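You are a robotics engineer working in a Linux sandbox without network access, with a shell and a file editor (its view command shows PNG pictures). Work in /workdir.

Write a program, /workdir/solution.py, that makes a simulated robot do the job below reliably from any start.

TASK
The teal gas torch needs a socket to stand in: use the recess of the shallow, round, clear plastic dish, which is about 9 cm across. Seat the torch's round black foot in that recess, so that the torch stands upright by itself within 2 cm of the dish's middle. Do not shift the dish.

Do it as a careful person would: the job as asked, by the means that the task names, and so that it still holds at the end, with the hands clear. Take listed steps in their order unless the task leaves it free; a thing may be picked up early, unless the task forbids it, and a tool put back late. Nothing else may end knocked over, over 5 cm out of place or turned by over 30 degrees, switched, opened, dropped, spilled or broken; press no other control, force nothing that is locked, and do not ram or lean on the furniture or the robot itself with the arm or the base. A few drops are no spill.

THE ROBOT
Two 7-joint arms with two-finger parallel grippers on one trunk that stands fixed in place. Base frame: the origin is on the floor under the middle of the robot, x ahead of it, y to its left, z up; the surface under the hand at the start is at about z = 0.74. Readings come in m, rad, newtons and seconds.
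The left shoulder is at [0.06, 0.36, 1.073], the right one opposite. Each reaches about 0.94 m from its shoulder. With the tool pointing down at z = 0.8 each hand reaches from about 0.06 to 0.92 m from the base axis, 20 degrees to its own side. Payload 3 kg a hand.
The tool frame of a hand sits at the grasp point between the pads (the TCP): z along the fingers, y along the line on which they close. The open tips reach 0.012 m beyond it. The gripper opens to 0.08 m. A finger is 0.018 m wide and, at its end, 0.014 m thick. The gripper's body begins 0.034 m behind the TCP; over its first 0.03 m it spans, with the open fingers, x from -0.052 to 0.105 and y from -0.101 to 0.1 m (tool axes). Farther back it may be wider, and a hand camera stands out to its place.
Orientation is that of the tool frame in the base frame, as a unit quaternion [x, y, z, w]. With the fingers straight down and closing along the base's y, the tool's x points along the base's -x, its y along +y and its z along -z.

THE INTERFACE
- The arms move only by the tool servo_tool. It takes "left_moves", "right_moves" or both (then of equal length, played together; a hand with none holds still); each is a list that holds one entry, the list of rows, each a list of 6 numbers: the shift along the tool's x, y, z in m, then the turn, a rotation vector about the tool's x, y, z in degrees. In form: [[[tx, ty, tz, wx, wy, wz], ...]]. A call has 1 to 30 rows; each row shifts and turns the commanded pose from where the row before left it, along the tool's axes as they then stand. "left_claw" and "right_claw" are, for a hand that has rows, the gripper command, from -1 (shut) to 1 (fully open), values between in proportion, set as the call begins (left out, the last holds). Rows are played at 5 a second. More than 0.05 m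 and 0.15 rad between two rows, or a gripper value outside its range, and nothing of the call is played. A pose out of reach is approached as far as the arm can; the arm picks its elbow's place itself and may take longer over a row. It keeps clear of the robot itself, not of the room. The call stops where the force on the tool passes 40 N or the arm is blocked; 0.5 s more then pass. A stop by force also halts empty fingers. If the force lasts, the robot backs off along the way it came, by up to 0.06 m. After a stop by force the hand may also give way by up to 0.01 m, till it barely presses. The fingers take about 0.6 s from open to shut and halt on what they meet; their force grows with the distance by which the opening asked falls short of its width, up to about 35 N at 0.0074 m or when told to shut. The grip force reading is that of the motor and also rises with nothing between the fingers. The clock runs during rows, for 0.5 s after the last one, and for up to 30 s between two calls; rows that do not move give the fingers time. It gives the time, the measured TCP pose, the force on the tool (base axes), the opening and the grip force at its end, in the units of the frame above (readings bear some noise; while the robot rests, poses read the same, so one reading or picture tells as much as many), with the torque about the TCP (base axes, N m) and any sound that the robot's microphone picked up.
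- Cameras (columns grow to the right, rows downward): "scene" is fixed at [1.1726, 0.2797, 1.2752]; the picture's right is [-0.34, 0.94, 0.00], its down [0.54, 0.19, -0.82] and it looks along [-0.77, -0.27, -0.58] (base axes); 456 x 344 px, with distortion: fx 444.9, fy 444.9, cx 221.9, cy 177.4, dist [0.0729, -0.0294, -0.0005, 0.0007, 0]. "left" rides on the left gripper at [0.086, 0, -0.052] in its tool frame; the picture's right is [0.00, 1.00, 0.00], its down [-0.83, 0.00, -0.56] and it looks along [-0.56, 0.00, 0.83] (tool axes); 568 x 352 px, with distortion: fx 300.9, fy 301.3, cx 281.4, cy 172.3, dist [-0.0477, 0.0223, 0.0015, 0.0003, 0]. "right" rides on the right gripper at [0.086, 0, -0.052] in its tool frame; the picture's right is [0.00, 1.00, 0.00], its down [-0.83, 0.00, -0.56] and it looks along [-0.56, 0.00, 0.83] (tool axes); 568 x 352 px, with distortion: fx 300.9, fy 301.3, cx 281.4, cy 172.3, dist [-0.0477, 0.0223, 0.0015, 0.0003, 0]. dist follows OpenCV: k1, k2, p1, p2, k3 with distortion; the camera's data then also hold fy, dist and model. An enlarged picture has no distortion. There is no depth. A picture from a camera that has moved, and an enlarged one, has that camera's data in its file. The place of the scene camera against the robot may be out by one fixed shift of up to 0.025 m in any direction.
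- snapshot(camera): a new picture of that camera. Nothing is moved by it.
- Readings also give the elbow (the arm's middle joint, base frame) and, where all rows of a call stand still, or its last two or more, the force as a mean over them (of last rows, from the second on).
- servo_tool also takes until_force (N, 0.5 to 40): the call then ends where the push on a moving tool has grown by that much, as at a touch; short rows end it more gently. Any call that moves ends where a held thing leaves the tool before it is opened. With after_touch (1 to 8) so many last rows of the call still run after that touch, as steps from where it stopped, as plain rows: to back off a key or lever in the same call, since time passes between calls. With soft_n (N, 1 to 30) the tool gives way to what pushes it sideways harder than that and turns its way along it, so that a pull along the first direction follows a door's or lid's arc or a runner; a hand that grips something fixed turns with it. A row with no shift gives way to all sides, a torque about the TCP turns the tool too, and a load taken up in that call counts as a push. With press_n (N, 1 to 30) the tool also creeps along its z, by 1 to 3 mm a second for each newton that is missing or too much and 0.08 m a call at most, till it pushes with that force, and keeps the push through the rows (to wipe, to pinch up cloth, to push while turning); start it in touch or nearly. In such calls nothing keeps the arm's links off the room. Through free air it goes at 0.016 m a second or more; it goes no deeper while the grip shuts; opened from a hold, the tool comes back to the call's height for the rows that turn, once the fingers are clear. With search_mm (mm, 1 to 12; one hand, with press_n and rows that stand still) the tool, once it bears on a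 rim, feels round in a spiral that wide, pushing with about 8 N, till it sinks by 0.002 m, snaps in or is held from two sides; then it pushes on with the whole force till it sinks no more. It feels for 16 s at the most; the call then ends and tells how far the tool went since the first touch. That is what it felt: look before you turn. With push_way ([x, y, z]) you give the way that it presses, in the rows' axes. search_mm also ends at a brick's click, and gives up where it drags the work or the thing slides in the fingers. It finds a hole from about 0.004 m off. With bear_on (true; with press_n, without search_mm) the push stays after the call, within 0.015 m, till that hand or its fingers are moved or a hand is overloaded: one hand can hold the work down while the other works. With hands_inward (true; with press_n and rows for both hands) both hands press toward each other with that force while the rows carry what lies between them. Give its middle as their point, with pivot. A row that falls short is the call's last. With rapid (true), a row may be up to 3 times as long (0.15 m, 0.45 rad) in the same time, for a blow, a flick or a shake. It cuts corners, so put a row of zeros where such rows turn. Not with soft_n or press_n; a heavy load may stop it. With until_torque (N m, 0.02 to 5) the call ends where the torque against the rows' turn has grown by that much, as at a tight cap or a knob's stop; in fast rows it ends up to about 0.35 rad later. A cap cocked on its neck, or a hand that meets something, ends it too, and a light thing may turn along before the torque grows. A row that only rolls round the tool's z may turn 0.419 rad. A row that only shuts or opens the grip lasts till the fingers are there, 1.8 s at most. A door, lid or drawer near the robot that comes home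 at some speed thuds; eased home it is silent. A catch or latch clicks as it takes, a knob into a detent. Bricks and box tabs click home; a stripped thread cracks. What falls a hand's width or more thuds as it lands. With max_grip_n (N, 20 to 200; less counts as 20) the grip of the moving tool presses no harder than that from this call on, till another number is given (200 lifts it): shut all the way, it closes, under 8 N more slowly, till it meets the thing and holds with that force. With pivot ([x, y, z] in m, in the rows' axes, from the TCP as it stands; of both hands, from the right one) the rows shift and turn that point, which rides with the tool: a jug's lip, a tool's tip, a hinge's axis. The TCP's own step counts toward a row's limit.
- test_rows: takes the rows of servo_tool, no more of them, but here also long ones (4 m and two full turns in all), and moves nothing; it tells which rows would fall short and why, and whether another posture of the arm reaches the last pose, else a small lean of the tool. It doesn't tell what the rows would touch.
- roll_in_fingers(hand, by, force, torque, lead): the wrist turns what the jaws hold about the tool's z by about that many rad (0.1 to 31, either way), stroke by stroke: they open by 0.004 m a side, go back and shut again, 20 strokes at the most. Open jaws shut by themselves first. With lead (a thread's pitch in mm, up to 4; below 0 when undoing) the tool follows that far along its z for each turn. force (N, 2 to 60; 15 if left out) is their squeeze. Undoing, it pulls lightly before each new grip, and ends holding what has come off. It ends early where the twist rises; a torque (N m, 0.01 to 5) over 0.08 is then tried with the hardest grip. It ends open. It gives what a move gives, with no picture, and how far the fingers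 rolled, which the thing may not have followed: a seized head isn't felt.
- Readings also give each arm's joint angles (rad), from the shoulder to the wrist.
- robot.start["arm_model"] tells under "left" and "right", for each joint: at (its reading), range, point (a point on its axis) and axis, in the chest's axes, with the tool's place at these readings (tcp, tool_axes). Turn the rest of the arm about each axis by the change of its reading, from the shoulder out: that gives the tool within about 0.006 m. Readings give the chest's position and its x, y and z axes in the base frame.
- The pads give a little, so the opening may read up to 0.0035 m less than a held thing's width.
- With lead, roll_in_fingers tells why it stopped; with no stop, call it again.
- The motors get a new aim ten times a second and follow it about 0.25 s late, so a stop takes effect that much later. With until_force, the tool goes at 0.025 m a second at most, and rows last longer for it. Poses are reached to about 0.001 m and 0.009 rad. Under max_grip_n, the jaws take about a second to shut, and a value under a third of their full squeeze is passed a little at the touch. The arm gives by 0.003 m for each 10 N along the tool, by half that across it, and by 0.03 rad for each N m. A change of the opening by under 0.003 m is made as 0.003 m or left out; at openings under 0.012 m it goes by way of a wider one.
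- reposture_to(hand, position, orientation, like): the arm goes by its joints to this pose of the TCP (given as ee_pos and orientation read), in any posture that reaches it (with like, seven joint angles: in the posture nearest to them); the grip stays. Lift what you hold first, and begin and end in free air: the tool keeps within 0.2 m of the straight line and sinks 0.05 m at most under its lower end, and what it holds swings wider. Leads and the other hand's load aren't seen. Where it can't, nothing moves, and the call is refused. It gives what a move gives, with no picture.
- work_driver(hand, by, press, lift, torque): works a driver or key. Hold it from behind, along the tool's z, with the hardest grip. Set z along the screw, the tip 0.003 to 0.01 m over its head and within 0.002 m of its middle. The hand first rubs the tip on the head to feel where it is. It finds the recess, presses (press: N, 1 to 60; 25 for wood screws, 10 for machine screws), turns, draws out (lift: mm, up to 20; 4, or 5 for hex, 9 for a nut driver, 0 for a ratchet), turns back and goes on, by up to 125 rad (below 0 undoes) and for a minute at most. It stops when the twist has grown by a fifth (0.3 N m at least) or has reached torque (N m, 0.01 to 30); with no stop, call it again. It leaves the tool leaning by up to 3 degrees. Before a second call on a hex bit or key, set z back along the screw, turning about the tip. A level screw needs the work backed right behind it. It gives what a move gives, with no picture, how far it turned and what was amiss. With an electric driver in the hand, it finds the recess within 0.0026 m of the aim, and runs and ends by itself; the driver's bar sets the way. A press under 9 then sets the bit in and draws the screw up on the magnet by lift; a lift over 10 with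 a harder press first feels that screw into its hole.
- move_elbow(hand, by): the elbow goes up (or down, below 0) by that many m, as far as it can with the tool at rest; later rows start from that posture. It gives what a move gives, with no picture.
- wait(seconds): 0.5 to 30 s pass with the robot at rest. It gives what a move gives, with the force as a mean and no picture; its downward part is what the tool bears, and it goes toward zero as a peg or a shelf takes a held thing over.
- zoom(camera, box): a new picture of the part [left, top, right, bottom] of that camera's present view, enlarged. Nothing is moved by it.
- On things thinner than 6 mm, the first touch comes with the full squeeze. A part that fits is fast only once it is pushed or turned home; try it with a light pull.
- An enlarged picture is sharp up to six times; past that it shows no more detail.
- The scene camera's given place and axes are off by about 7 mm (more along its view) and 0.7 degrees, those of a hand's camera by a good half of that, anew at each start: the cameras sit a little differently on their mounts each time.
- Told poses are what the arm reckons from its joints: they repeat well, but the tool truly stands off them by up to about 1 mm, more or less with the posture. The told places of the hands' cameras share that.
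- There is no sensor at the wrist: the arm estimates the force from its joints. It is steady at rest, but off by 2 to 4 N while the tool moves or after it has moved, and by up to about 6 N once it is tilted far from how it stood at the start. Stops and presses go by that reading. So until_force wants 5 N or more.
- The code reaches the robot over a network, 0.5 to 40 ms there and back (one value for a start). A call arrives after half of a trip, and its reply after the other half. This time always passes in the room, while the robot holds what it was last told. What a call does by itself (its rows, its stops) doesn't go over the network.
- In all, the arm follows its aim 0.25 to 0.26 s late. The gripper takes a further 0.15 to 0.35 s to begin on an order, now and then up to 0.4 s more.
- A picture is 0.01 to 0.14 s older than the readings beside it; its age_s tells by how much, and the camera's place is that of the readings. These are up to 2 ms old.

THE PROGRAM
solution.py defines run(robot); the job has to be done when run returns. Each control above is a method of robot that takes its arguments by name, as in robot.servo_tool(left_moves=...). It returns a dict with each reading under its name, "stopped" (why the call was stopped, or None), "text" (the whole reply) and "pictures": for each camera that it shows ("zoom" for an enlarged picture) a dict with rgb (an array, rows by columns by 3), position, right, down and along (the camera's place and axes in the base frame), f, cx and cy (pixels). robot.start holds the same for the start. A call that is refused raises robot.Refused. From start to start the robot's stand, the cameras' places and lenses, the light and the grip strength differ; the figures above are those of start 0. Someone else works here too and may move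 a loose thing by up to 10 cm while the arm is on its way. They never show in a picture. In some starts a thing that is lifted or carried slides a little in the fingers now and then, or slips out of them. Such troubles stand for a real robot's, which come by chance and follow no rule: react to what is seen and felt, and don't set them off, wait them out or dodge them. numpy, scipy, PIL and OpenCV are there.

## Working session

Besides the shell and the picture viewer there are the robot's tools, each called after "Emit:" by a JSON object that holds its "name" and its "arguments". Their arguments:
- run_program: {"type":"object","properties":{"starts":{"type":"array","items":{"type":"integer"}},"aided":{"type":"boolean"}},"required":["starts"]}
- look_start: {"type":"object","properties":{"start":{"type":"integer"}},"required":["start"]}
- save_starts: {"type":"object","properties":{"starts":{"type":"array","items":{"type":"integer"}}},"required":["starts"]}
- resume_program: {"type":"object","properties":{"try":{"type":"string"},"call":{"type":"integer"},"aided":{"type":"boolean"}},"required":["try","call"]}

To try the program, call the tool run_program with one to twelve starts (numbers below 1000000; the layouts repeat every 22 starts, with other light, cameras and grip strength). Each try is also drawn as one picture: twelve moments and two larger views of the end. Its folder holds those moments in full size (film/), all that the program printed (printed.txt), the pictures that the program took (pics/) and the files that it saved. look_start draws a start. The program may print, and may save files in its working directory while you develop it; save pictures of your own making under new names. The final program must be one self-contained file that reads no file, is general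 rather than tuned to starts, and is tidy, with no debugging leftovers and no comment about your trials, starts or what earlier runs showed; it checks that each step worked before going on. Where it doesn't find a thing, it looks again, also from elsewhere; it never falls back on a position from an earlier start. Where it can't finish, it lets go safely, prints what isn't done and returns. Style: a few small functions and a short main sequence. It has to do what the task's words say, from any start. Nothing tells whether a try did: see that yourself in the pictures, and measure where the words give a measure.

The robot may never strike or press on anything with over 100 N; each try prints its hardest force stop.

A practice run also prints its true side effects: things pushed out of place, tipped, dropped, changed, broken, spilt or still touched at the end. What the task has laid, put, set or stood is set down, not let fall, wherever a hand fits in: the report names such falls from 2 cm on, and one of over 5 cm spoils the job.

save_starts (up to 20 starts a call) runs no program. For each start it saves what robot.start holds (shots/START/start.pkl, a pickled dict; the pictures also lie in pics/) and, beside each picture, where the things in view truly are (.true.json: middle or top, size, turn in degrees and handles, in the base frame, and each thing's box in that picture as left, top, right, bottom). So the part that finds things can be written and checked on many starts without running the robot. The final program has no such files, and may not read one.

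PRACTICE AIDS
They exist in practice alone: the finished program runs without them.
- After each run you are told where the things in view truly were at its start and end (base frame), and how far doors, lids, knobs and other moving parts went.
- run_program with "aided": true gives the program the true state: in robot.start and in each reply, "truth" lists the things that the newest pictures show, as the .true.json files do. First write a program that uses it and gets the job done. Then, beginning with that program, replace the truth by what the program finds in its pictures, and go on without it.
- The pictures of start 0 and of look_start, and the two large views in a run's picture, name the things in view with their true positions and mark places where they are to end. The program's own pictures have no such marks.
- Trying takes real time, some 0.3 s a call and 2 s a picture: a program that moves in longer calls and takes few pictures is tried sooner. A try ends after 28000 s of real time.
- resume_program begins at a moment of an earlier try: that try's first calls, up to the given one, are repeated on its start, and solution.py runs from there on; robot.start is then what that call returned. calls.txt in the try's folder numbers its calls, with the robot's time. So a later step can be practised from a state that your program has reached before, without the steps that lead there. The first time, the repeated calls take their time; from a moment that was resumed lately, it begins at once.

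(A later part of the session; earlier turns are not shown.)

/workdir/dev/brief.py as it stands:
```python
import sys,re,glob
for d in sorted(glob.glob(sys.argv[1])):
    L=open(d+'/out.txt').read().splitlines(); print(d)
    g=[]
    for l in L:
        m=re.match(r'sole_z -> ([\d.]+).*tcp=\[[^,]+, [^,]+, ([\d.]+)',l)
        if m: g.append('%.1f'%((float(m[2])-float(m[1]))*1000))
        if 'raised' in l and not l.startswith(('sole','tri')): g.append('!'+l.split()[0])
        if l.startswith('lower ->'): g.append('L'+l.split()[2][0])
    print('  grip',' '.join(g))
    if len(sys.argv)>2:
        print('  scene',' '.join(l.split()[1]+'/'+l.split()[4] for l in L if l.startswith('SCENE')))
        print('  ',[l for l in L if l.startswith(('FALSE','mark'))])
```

Emit:
{"name": "run_program", "arguments": {"starts": [15,21,22,23,24,25], "aided": true}}

```text
start 15: the program ran to its end; ended at 108 s after 179 calls; force stops 0; side effects: none; picture: runs/019_start15/film.png
truly, at the start (base frame, m): butane torch middle [0.759, -0.051, 0.818], turned -135.0 degrees; clear wire dish middle [0.834, 0.071, 0.754], turned -135.0 degrees; kitchen scale tare button middle [0.526, -0.109, 0.759], slid to -0.0 (shut 0.0, open 0.002); kitchen scale middle [0.626, -0.131, 0.749], turned -135.0 degrees; torch gas knob middle [0.748, -0.041, 0.901], turned to 0.0 degrees (shut 0.0, open 120.0); torch igniter key middle [0.729, -0.022, 0.871], slid to -0.0 (shut 0.0, open 0.005); end drawer middle [0.714, -0.132, 0.646], slid to 0.0 (shut 0.0, open 0.32); desk lamp middle [0.849, -0.34, 0.968], turned -135.0 degrees; sooted clay tile middle [0.834, 0.071, 0.744], turned -45.0 degrees; steel parts cup middle [0.891, -0.141, 0.758], turned -135.0 degrees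; desk lamp switch middle [0.867, -0.424, 0.762], slid to -0.0 (shut 0.0, open 0.002)
truly, at the end (base frame, m): butane torch middle [0.856, 0.076, 0.83], turned -134.0 degrees; clear wire dish middle [0.847, 0.087, 0.754], turned -134.0 degrees; torch igniter key middle [0.826, 0.105, 0.883], slid to -0.0 (shut 0.0, open 0.005); torch gas knob middle [0.846, 0.087, 0.914], turned to 0.0 degrees (shut 0.0, open 120.0); sooted clay tile middle [0.834, 0.071, 0.744], turned -45.0 degrees; phone middle [0.956, 0.202, 0.794], turned -177.0 degrees; phone stand middle [0.956, 0.235, 0.77], turned -177.0 degrees; small plastic disc middle [0.955, 0.305, 0.742], turned -135.0 degrees; wire drawer middle [0.888, 0.042, 0.646], slid to 0.0 (shut 0.0, open 0.32); balled tissue middle [1.046, 0.227, 0.749]; brass sheet middle [1.064, 0.289, 0.74], turned -135.0 degrees; kitchen scale middle [0.626, -0.131, 0.749], turned -135.0 degrees; striped tissue pack middle [1.072, 0.072, 0.768]; red wire coil middle [1.074, 0.282, 0.759], turned -135.0 degrees; kitchen scale tare button middle [0.526, -0.109, 0.759], slid to -0.0 (shut 0.0, open 0.002); brass sheet middle [1.095, 0.274, 0.74], turned -135.0 degrees
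truly, parts that move: kitchen scale tare button slides from 0 (shut) to 2 (open) mm: -0 at the start, -0 to -0 on the way, -0 at the end; torch gas knob turns from 0 (shut) to 120 (open) degrees: 0 at the start, 0 to 0 on the way, 0 at the end; torch igniter key slides from 0 (shut) to 5 (open) mm: -0 at the start, -0 to -0 on the way, -0 at the end; end drawer slides from 0 (shut) to 320 (open) mm: 0 at the start, 0 to 0 on the way, 0 at the end; desk lamp switch slides from 0 (shut) to 2 (open) mm: -0 at the start, -0 to -0 on the way, -0 at the end; wire drawer slides from 0 (shut) to 320 (open) mm: 0 at the start, 0 to 0 on the way, 0 at the end
('slack', 10, 14)
Attempt 1: the torch slipped in the fingers.
Done: the torch stands in the dish.

start 21: the program ran to its end; ended at 108 s after 177 calls; force stops 0; side effects: none; picture: runs/019_start21/film.png
truly, at the start (base frame, m): butane torch middle [0.759, -0.052, 0.818], turned -135.0 degrees; clear wire dish middle [0.834, 0.071, 0.754], turned -135.0 degrees; kitchen scale tare button middle [0.526, -0.109, 0.759], slid to -0.0 (shut 0.0, open 0.002); kitchen scale middle [0.626, -0.131, 0.749], turned -135.0 degrees; torch gas knob middle [0.748, -0.041, 0.901], turned to 0.0 degrees (shut 0.0, open 120.0); torch igniter key middle [0.729, -0.022, 0.871], slid to -0.0 (shut 0.0, open 0.005); end drawer middle [0.714, -0.132, 0.646], slid to 0.0 (shut 0.0, open 0.32); desk lamp middle [0.849, -0.34, 0.968], turned -135.0 degrees; sooted clay tile middle [0.834, 0.071, 0.744], turned -45.0 degrees
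truly, at the end (base frame, m): butane torch middle [0.845, 0.061, 0.83], turned -135.0 degrees; clear wire dish middle [0.835, 0.07, 0.754], turned -135.0 degrees; torch igniter key middle [0.815, 0.09, 0.883], slid to -0.0 (shut 0.0, open 0.005); torch gas knob middle [0.834, 0.071, 0.914], turned to 0.0 degrees (shut 0.0, open 120.0); sooted clay tile middle [0.834, 0.071, 0.744], turned -45.0 degrees; phone middle [0.956, 0.202, 0.794], turned -177.0 degrees; phone stand middle [0.956, 0.235, 0.77], turned -177.0 degrees; small plastic disc middle [0.955, 0.305, 0.742], turned -135.0 degrees; wire drawer middle [0.888, 0.042, 0.646], slid to 0.0 (shut 0.0, open 0.32); balled tissue middle [1.046, 0.227, 0.749]; kitchen scale middle [0.626, -0.131, 0.749], turned -135.0 degrees; brass shanked ball burr middle [1.02, 0.342, 0.742], turned -135.0 degrees; kitchen scale tare button middle [0.526, -0.109, 0.759], slid to -0.0 (shut 0.0, open 0.002); striped tissue pack middle [1.072, 0.072, 0.768]; brass sheet middle [1.064, 0.288, 0.74], turned -135.0 degrees; steel parts cup middle [0.891, -0.141, 0.758], turned -135.0 degrees
truly, parts that move: kitchen scale tare button slides from 0 (shut) to 2 (open) mm: -0 at the start, -0 to -0 on the way, -0 at the end; torch gas knob turns from 0 (shut) to 120 (open) degrees: 0 at the start, 0 to 0 on the way, 0 at the end; torch igniter key slides from 0 (shut) to 5 (open) mm: -0 at the start, -0 to -0 on the way, -0 at the end; end drawer slides from 0 (shut) to 320 (open) mm: 0 at the start, 0 to 0 on the way, 0 at the end; wire drawer slides from 0 (shut) to 320 (open) mm: 0 at the start, 0 to 0 on the way, 0 at the end; desk lamp switch slides from 0 (shut) to 2 (open) mm: -0 at the start, -0 to -0 on the way, -0 at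 the end; upper side drawer slides from 0 (shut) to 320 (open) mm: 45 at the start, 45 to 45 on the way, 45 at the end
('slack', 12, 15, 17)
Attempt 1: the torch slipped in the fingers.
Done: the torch stands in the dish.

start 22: the program ran to its end; ended at 103 s after 178 calls; force stops 0; side effects: none; picture: runs/019_start22/film.png
truly, at the start (base frame, m): butane torch middle [0.723, -0.016, 0.818], turned -135.0 degrees; clear wire dish middle [0.799, 0.106, 0.754], turned -135.0 degrees; torch gas knob middle [0.713, -0.006, 0.901], turned to 0.0 degrees (shut 0.0, open 120.0); torch igniter key middle [0.694, 0.013, 0.871], slid to -0.0 (shut 0.0, open 0.005); kitchen scale middle [0.59, -0.095, 0.749], turned -135.0 degrees; kitchen scale tare button middle [0.491, -0.073, 0.759], slid to -0.0 (shut 0.0, open 0.002); sooted clay tile middle [0.799, 0.106, 0.744], turned -45.0 degrees; phone middle [0.921, 0.237, 0.794], turned -177.0 degrees; desk lamp middle [0.814, -0.304, 0.968], turned -135.0 degrees; phone stand middle [0.921, 0.27, 0.77], turned -177.0 degrees; steel parts cup middle [0.856, -0.106, 0.758], turned -135.0 degrees; small plastic disc middle [0.92, 0.34, 0.742], turned -135.0 degrees; end drawer middle [0.679, -0.097, 0.646], slid to 0.0 (shut 0.0, open 0.32); desk lamp switch middle [0.832, -0.388, 0.762], slid to -0.0 (shut 0.0, open 0.002); wire drawer middle [0.853, 0.077, 0.646], slid to 0.0 (shut 0.0, open 0.32); balled tissue middle [1.011, 0.262, 0.749]
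truly, at the end (base frame, m): butane torch middle [0.809, 0.097, 0.83], turned -135.0 degrees; clear wire dish middle [0.799, 0.106, 0.754], turned -135.0 degrees; torch igniter key middle [0.779, 0.127, 0.883], slid to -0.0 (shut 0.0, open 0.005); torch gas knob middle [0.798, 0.108, 0.914], turned to 0.0 degrees (shut 0.0, open 120.0); sooted clay tile middle [0.799, 0.106, 0.744], turned -45.0 degrees; phone middle [0.921, 0.237, 0.794], turned -177.0 degrees; phone stand middle [0.921, 0.27, 0.77], turned -177.0 degrees; wire drawer middle [0.853, 0.077, 0.646], slid to 0.0 (shut 0.0, open 0.32); balled tissue middle [1.011, 0.262, 0.749]; kitchen scale middle [0.59, -0.095, 0.749], turned -135.0 degrees; kitchen scale tare button middle [0.491, -0.073, 0.759], slid to -0.0 (shut 0.0, open 0.002); striped tissue pack middle [1.037, 0.108, 0.768]; brass sheet middle [1.028, 0.324, 0.74], turned -135.0 degrees; steel parts cup middle [0.856, -0.106, 0.758], turned -135.0 degrees; red wire coil middle [1.039, 0.317, 0.759], turned -135.0 degrees; end drawer middle [0.679, -0.097, 0.646], slid to 0.0 (shut 0.0, open 0.32)
truly, parts that move: torch gas knob turns from 0 (shut) to 120 (open) degrees: 0 at the start, 0 to 0 on the way, 0 at the end; torch igniter key slides from 0 (shut) to 5 (open) mm: -0 at the start, -0 to -0 on the way, -0 at the end; kitchen scale tare button slides from 0 (shut) to 2 (open) mm: -0 at the start, -0 to -0 on the way, -0 at the end; end drawer slides from 0 (shut) to 320 (open) mm: 0 at the start, 0 to 0 on the way, 0 at the end; desk lamp switch slides from 0 (shut) to 2 (open) mm: -0 at the start, -0 to -0 on the way, -0 at the end; wire drawer slides from 0 (shut) to 320 (open) mm: 0 at the start, 0 to 0 on the way, 0 at the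 end
('slack', 15)
Attempt 1: the torch slipped in the fingers.
Done: the torch stands in the dish.

start 23: the program ran to its end; ended at 56 s after 84 calls; force stops 0; side effects: none; picture: runs/019_start23/film.png
truly, at the start (base frame, m): butane torch middle [0.794, -0.087, 0.818], turned -135.0 degrees; clear wire dish middle [0.87, 0.036, 0.754], turned -135.0 degrees; kitchen scale tare button middle [0.561, -0.144, 0.759], slid to -0.0 (shut 0.0, open 0.002); kitchen scale middle [0.661, -0.166, 0.749], turned -135.0 degrees; torch gas knob middle [0.783, -0.076, 0.901], turned to 0.0 degrees (shut 0.0, open 120.0); torch igniter key middle [0.765, -0.057, 0.871], slid to -0.0 (shut 0.0, open 0.005); end drawer middle [0.75, -0.168, 0.646], slid to 0.0 (shut 0.0, open 0.32); desk lamp middle [0.884, -0.375, 0.968], turned -135.0 degrees; sooted clay tile middle [0.87, 0.036, 0.744], turned -45.0 degrees; phone middle [0.992, 0.167, 0.794], turned -177.0 degrees; steel parts cup middle [0.926, -0.177, 0.758], turned -135.0 degrees; phone stand middle [0.992, 0.2, 0.77], turned -177.0 degrees
truly, at the end (base frame, m): butane torch middle [0.881, 0.026, 0.83], turned -135.0 degrees; clear wire dish middle [0.87, 0.036, 0.754], turned -135.0 degrees; torch igniter key middle [0.851, 0.056, 0.883], slid to -0.0 (shut 0.0, open 0.005); torch gas knob middle [0.87, 0.037, 0.914], turned to 0.0 degrees (shut 0.0, open 120.0); sooted clay tile middle [0.87, 0.036, 0.744], turned -45.0 degrees; phone middle [0.992, 0.167, 0.794], turned -177.0 degrees; phone stand middle [0.992, 0.2, 0.77], turned -177.0 degrees; small plastic disc middle [0.99, 0.27, 0.742], turned -135.0 degrees; wire drawer middle [0.923, 0.007, 0.646], slid to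 0.0 (shut 0.0, open 0.32); balled tissue middle [1.081, 0.192, 0.749]; kitchen scale middle [0.661, -0.166, 0.749], turned -135.0 degrees; brass shanked ball burr middle [1.055, 0.307, 0.742], turned -135.0 degrees; kitchen scale tare button middle [0.561, -0.144, 0.759], slid to -0.0 (shut 0.0, open 0.002); brass sheet middle [1.099, 0.253, 0.74], turned -135.0 degrees; striped tissue pack middle [1.108, 0.037, 0.768]; steel parts cup middle [0.926, -0.177, 0.758], turned -135.0 degrees
truly, parts that move: kitchen scale tare button slides from 0 (shut) to 2 (open) mm: -0 at the start, -0 to -0 on the way, -0 at the end; torch gas knob turns from 0 (shut) to 120 (open) degrees: 0 at the start, 0 to 0 on the way, 0 at the end; torch igniter key slides from 0 (shut) to 5 (open) mm: -0 at the start, -0 to -0 on the way, -0 at the end; end drawer slides from 0 (shut) to 320 (open) mm: 0 at the start, 0 to 0 on the way, 0 at the end; wire drawer slides from 0 (shut) to 320 (open) mm: 0 at the start, 0 to 0 on the way, 0 at the end; upper side drawer slides from 0 (shut) to 320 (open) mm: 45 at the start, 45 to 45 on the way, 45 at the end; desk lamp switch slides from 0 (shut) to 2 (open) mm: -0 at the start, -0 to -0 on the way, -0 at the end
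('slack', 99)
Done: the torch stands in the dish.

start 24: the program ran to its end; ended at 356 s after 902 calls; force stops 0; side effects: none; picture: runs/019_start24/film.png
truly, at the start (base frame, m): butane torch middle [0.759, -0.051, 0.818], turned -135.0 degrees; clear wire dish middle [0.834, 0.071, 0.754], turned -135.0 degrees; kitchen scale tare button middle [0.526, -0.109, 0.759], slid to -0.0 (shut 0.0, open 0.002); kitchen scale middle [0.626, -0.131, 0.749], turned -135.0 degrees; torch gas knob middle [0.748, -0.041, 0.901], turned to 0.0 degrees (shut 0.0, open 120.0); torch igniter key middle [0.729, -0.022, 0.871], slid to -0.0 (shut 0.0, open 0.005)
truly, at the end (base frame, m): butane torch middle [0.764, -0.044, 0.818], turned -133.0 degrees; clear wire dish middle [0.859, 0.101, 0.754], turned -135.0 degrees; torch igniter key middle [0.734, -0.016, 0.871], slid to -0.0 (shut 0.0, open 0.005); torch gas knob middle [0.753, -0.034, 0.901], turned to 0.0 degrees (shut 0.0, open 120.0); sooted clay tile middle [0.834, 0.071, 0.744], turned -45.0 degrees; phone middle [0.956, 0.202, 0.794], turned -177.0 degrees; kitchen scale tare button middle [0.526, -0.109, 0.759], slid to -0.0 (shut 0.0, open 0.002); phone stand middle [0.956, 0.235, 0.77], turned -177.0 degrees; small plastic disc middle [0.955, 0.305, 0.742], turned -135.0 degrees; kitchen scale middle [0.626, -0.131, 0.749], turned -135.0 degrees
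truly, parts that move: kitchen scale tare button slides from 0 (shut) to 2 (open) mm: -0 at the start, -0 to -0 on the way, -0 at the end; torch gas knob turns from 0 (shut) to 120 (open) degrees: 0 at the start, 0 to 0 on the way, 0 at the end; torch igniter key slides from 0 (shut) to 5 (open) mm: -0 at the start, -0 to -0 on the way, -0 at the end; end drawer slides from 0 (shut) to 320 (open) mm: 0 at the start, 0 to 0 on the way, 0 at the end; wire drawer slides from 0 (shut) to 320 (open) mm: 0 at the start, 0 to 0 on the way, 0 at the end; desk lamp switch slides from 0 (shut) to 2 (open) mm: -0 at the start, -0 to -0 on the way, -0 at the end
('slack', 9, 11)
Attempt 1: the torch slipped in the fingers.
Attempt 2: the dish was not seen from enough sides.
Attempt 3: the dish was not seen from enough sides.
Attempt 4: the dish was not seen from enough sides.
Attempt 5: the dish was not seen from enough sides.
Attempt 6: the dish was not seen from enough sides.
Attempt 7: the dish was not seen from enough sides.
Attempt 8: the dish was not seen from enough sides.
Attempt 9: the dish was not seen from enough sides.
Attempt 10: the dish was not seen from enough sides.
Attempt 11: the dish was not seen from enough sides.
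Not done: the torch was not seen to stand in the dish.

start 25: the program ran to its end; ended at 52 s after 83 calls; force stops 0; side effects: none; picture: runs/019_start25/film.png
truly, at the start (base frame, m): butane torch middle [0.723, -0.016, 0.818], turned -135.0 degrees; clear wire dish middle [0.799, 0.106, 0.754], turned -135.0 degrees; torch gas knob middle [0.713, -0.006, 0.901], turned to 0.0 degrees (shut 0.0, open 120.0); kitchen scale tare button middle [0.491, -0.073, 0.759], slid to -0.0 (shut 0.0, open 0.002); kitchen scale middle [0.59, -0.095, 0.749], turned -135.0 degrees; torch igniter key middle [0.694, 0.013, 0.871], slid to -0.0 (shut 0.0, open 0.005); desk lamp middle [0.814, -0.304, 0.968], turned -135.0 degrees
truly, at the end (base frame, m): butane torch middle [0.81, 0.096, 0.83], turned -135.0 degrees; clear wire dish middle [0.799, 0.106, 0.754], turned -135.0 degrees; torch igniter key middle [0.781, 0.125, 0.883], slid to -0.0 (shut 0.0, open 0.005); torch gas knob middle [0.799, 0.106, 0.914], turned to 0.0 degrees (shut 0.0, open 120.0); sooted clay tile middle [0.799, 0.106, 0.744], turned -45.0 degrees; phone middle [0.921, 0.237, 0.794], turned -177.0 degrees; phone stand middle [0.921, 0.27, 0.77], turned -177.0 degrees; wire drawer middle [0.853, 0.077, 0.646], slid to 0.0 (shut 0.0, open 0.32); kitchen scale middle [0.59, -0.095, 0.749], turned -135.0 degrees; balled tissue middle [1.011, 0.262, 0.749]; kitchen scale tare button middle [0.491, -0.073, 0.759], slid to -0.0 (shut 0.0, open 0.002); striped tissue pack middle [1.037, 0.108, 0.768]; steel parts cup middle [0.856, -0.106, 0.758], turned -135.0 degrees; brass sheet middle [1.028, 0.324, 0.74], turned -135.0 degrees; end drawer middle [0.679, -0.097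, 0.646], slid to 0.0 (shut 0.0, open 0.32); red wire coil middle [1.039, 0.317, 0.759], turned -135.0 degrees
truly, parts that move: torch gas knob turns from 0 (shut) to 120 (open) degrees: 0 at the start, 0 to 0 on the way, 0 at the end; kitchen scale tare button slides from 0 (shut) to 2 (open) mm: -0 at the start, -0 to -0 on the way, -0 at the end; torch igniter key slides from 0 (shut) to 5 (open) mm: -0 at the start, -0 to -0 on the way, -0 at the end; end drawer slides from 0 (shut) to 320 (open) mm: 0 at the start, 0 to 0 on the way, 0 at the end; wire drawer slides from 0 (shut) to 320 (open) mm: 0 at the start, 0 to 0 on the way, 0 at the end; desk lamp switch slides from 0 (shut) to 2 (open) mm: -0 at the start, -0 to -0 on the way, -0 at the end
('slack', 99)
Done: the torch stands in the dish.
```

```bash
cd /workdir/dev; for s in 15 24 21; do echo == $s; grep -v "fit_dish\|triang" ../runs/019_start$s/out.txt | sed 's/;  tile.*//; s/ yNone tNone//; s/w=0.0[0-9]* stop=False//' | cut -c1-150 | awk '/SLACK/{f=1} f{print; n++} n>17{exit}'; done; python brief.py '../runs/019_*' | cut -c1-330
```

```text
== 15
SLACK torch [0.806, 0.007, 0.835] y-141.0 t8;  dish [0.835, 0.071, 0.756] y-135.0 t2;  knob [0.791, 0.009, 0.918]
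   T torch [0.81, 0.011, 0.837] y-141.0 t1;  dish [0.835, 0.071, 0.755] y-135.0 t1;  knob [0.8, 0.021, 0.921]
sole_z -> 0.7581 | t=33.9 tcp=[0.7971, 0.0252, 0.8494] 
carry raised Setback('the torch slipped in the fingers')
sole_z -> 0.7581 | t=33.9 tcp=[0.7971, 0.0252, 0.8494] 
sole_z -> 0.7580 | t=33.9 tcp=[0.7971, 0.0252, 0.8494] 
   T torch [0.81, 0.012, 0.849] y-141.0 t1;  dish [0.835, 0.071, 0.754] y-135.0 t0;  knob [0.801, 0.022, 0.932]
sole_z -> 0.7702 | t=34.9 tcp=[0.7977, 0.0262, 0.8611] 
   T torch [0.804, 0.004, 0.852] y-141.0 t1;  dish [0.835, 0.071, 0.754] y-135.0 t0;  knob [0.795, 0.014, 0.935]
sole_z -> 0.7731 | t=35.6 tcp=[0.7911, 0.0184, 0.8642] 
   T torch [0.799, -0.004, 0.852] y-141.0 t1;  dish [0.835, 0.071, 0.754] y-135.0 t0;  knob [0.789, 0.006, 0.935]
sole_z -> 0.7728 | t=36.4 tcp=[0.7862, 0.0108, 0.864] 
SLACK torch [0.808, 0.0, 0.823] y-144.0 t20;  dish [0.848, 0.088, 0.754] y-134.0 t0;  knob [0.784, -0.013, 0.904]
   T torch [0.797, -0.013, 0.82] y-135.0 t6;  dish [0.847, 0.087, 0.754] y-134.0 t0;  knob [0.793, -0.008, 0.904]
sole_z -> 0.7538 | t=40.0 tcp=[0.7804, 0.0038, 0.8638] 
carry raised Setback('the torch slipped in the fingers')
sole_z -> 0.7538 | t=40.0 tcp=[0.7804, 0.0038, 0.8638] 
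sole_z -> 0.7540 | t=40.0 tcp=[0.7804, 0.0038, 0.8638] 
== 24
SLACK torch [0.799, 0.002, 0.823] y-133.0 t7;  dish [0.859, 0.101, 0.754] y-135.0 t11;  knob [0.782, 0.004, 0.905]
   T torch [0.805, 0.008, 0.824] y-133.0 t7;  dish [0.859, 0.101, 0.754] y-135.0 t11;  knob [0.788, 0.01, 0.907]
sole_z -> 0.7437 | t=37.7 tcp=[0.7903, 0.0194, 0.8498] 
carry raised Setback('the torch slipped in the fingers')
sole_z -> 0.7436 | t=37.7 tcp=[0.7903, 0.0194, 0.8498] 
sole_z -> 0.7436 | t=37.7 tcp=[0.7903, 0.0194, 0.8498] 
   T torch [0.806, 0.009, 0.824] y-133.0 t7;  dish [0.859, 0.101, 0.754] y-135.0 t11;  knob [0.788, 0.011, 0.907]
sole_z -> 0.7439 | t=38.6 tcp=[0.7909, 0.0206, 0.85] 
SLACK torch [0.806, 0.01, 0.824] y-133.0 t7;  dish [0.859, 0.101, 0.754] y-135.0 t11;  knob [0.789, 0.012, 0.907]
   T torch [0.799, 0.001, 0.826] y-132.0 t6;  dish [0.859, 0.101, 0.754] y-135.0 t11;  knob [0.783, 0.004, 0.909]
sole_z -> 0.7465 | t=41.9 tcp=[0.7844, 0.013, 0.8502] 
   T torch [0.794, -0.008, 0.825] y-133.0 t7;  dish [0.859, 0.101, 0.754] y-135.0 t11;  knob [0.777, -0.005, 0.908]
sole_z -> 0.7446 | t=43.5 tcp=[0.7794, 0.0038, 0.8492] 
   T torch [0.788, -0.014, 0.825] y-132.0 t6;  dish [0.859, 0.101, 0.754] y-135.0 t11;  knob [0.772, -0.011, 0.908]
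sole_z -> 0.7456 | t=44.3 tcp=[0.7737, -0.0023, 0.8498] 
   T torch [0.782, -0.021, 0.824] y-133.0 t7;  dish [0.859, 0.101, 0.754] y-135.0 t11;  knob [0.765, -0.018, 0.907]
sole_z -> 0.7439 | t=45.1 tcp=[0.7674, -0.0092, 0.8484] 
   T torch [0.777, -0.029, 0.825] y-132.0 t6;  dish [0.859, 0.101, 0.754] y-135.0 t11;  knob [0.76, -0.026, 0.908]
== 21
SLACK torch [0.816, 0.021, 0.838] y-136.0 t1;  dish [0.834, 0.071, 0.755] y-135.0 t0;  knob [0.805, 0.03, 0.921]
   T torch [0.823, 0.03, 0.838] y-136.0 t0;  dish [0.835, 0.071, 0.754] y-135.0 t0;  knob [0.812, 0.04, 0.921]
sole_z -> 0.7589 | t=36.0 tcp=[0.8089, 0.0433, 0.8499] 
carry raised Setback('the torch slipped in the fingers')
sole_z -> 0.7589 | t=36.0 tcp=[0.8089, 0.0433, 0.8499] 
sole_z -> 0.7589 | t=36.0 tcp=[0.8089, 0.0433, 0.8499] 
   T torch [0.823, 0.03, 0.851] y-137.0 t0;  dish [0.835, 0.071, 0.754] y-135.0 t0;  knob [0.812, 0.04, 0.935]
sole_z -> 0.7727 | t=37.0 tcp=[0.8092, 0.0435, 0.8634] 
   T torch [0.816, 0.022, 0.853] y-136.0 t0;  dish [0.835, 0.071, 0.754] y-135.0 t0;  knob [0.806, 0.032, 0.936]
sole_z -> 0.7738 | t=37.8 tcp=[0.8028, 0.0355, 0.8646] 
SLACK torch [0.816, 0.021, 0.838] y-136.0 t1;  dish [0.835, 0.071, 0.755] y-135.0 t0;  knob [0.805, 0.031, 0.921]
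   T torch [0.812, 0.015, 0.838] y-137.0 t1;  dish [0.835, 0.071, 0.755] y-135.0 t1;  knob [0.801, 0.025, 0.921]
sole_z -> 0.7592 | t=41.2 tcp=[0.7982, 0.0286, 0.8646] 
carry raised Setback('the torch slipped in the fingers')
sole_z -> 0.7592 | t=41.2 tcp=[0.7982, 0.0286, 0.8646] 
sole_z -> 0.7592 | t=41.2 tcp=[0.7982, 0.0286, 0.8646] 
   T torch [0.811, 0.014, 0.852] y-137.0 t0;  dish [0.835, 0.071, 0.754] y-135.0 t0;  knob [0.801, 0.025, 0.935]
sole_z -> 0.7735 | t=42.2 tcp=[0.7976, 0.0279, 0.8789] 
../runs/019_start15
  grip 74.1 75.6 75.1 74.6 75.6 75.0 75.2 74.7 76.0 74.9 91.3 !carry 91.3 91.4 90.9 91.1 91.2 110.0 !carry 110.0 109.8 110.4 110.1 110.2 109.8 110.1 110.1 110.5 110.5 LF 110.5 110.5 110.2 110.2 110.3 LF 74.4 75.1 74.0 73.9 75.0 73.5 75.3 74.9 74.2 74.8 74.8 74.6 75.0 73.9 74.3 74.2 74.4 74.5 74.1 LT
../runs/019_start21
  grip 75.1 75.4 75.2 75.5 75.8 75.6 75.1 75.3 75.5 75.5 75.8 75.4 91.0 !carry 91.0 91.0 90.7 90.8 105.4 !carry 105.4 105.4 105.4 119.4 !carry 119.4 119.4 119.3 118.8 119.0 119.6 118.9 119.3 119.8 119.7 119.5 LT 75.2 75.0 75.6 75.2 76.3 75.5 75.1 75.7 75.4 75.0 75.5 75.9 75.2 75.1 75.6 74.6 75.1 LT
../runs/019_start22
  grip 74.4 74.3 75.1 75.0 73.8 75.2 74.5 75.1 73.8 74.5 74.6 74.4 74.5 74.5 74.7 92.7 !carry 92.7 92.7 93.5 94.3 93.2 94.4 93.4 92.8 93.8 93.5 92.3 93.2 92.8 93.5 92.4 92.5 93.4 LT 74.2 74.1 74.0 73.9 73.8 74.5 74.2 74.6 74.6 73.2 74.5 74.5 74.1 74.3 74.4 73.8 74.2 LT
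../runs/019_start23
  grip 74.3 74.5 73.2 74.2 75.1 74.1 74.1 74.7 74.5 73.9 74.6 74.4 74.3 74.4 73.4 74.5 74.5 LT
../runs/019_start24
  grip 73.4 73.7 73.9 74.3 73.2 74.4 73.4 74.0 73.9 106.1 !carry 106.2 106.2 106.1 103.7 104.6 104.2 104.5 104.4 104.6 104.6 103.3 LT !survey !survey !survey !survey !survey !survey !survey !survey !survey !survey
../runs/019_start25
  grip 74.7 74.4 74.7 74.8 74.7 74.9 75.0 74.9 74.6 74.5 75.0 74.9 74.3 75.5 74.5 75.2 74.6 LT
```

```bash
cd /workdir/dev; cat > slips.py <<'E'
import sys,re,glob
tot=0;steps=0
for d in sorted(glob.glob(sys.argv[1])):
    try: L=open(d+'/out.txt').read().splitlines()
    except Exception: continue
    prev=None;i=0;slack=False
    for l in L:
        if l.startswith('take ->'): prev=None;i=0;tot+=1
        if l.startswith('SLACK'): slack=True
        m=re.match(r'sole_z -> ([\d.]+).*tcp=\[[^,]+, [^,]+, ([\d.]+)',l)
        if m:
            g=(float(m[2])-float(m[1]))*1000; steps+=1
            if prev is not None and abs(g-prev)>2.8 and not slack: print(d[8:],'step',i,'%.1f -> %.1f'%(prev,g))
            prev=g;i+=1;slack=False
print(tot,'grasps',steps,'steps')
E
python slips.py '../runs/01[1-9]_*'
```

```text
012_start20 step 1 73.9 -> 78.4
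013_start104 step 1 74.5 -> 111.5
014_start14 step 1 74.4 -> 109.0
014_start19 step 1 73.8 -> 97.5
016_start23 step 1 74.4 -> 107.2
016_start25 step 1 73.4 -> 109.2
017_start25 step 1 74.3 -> 109.8
017_start25 step 1 73.9 -> 104.4
80 grasps 1052 steps
```

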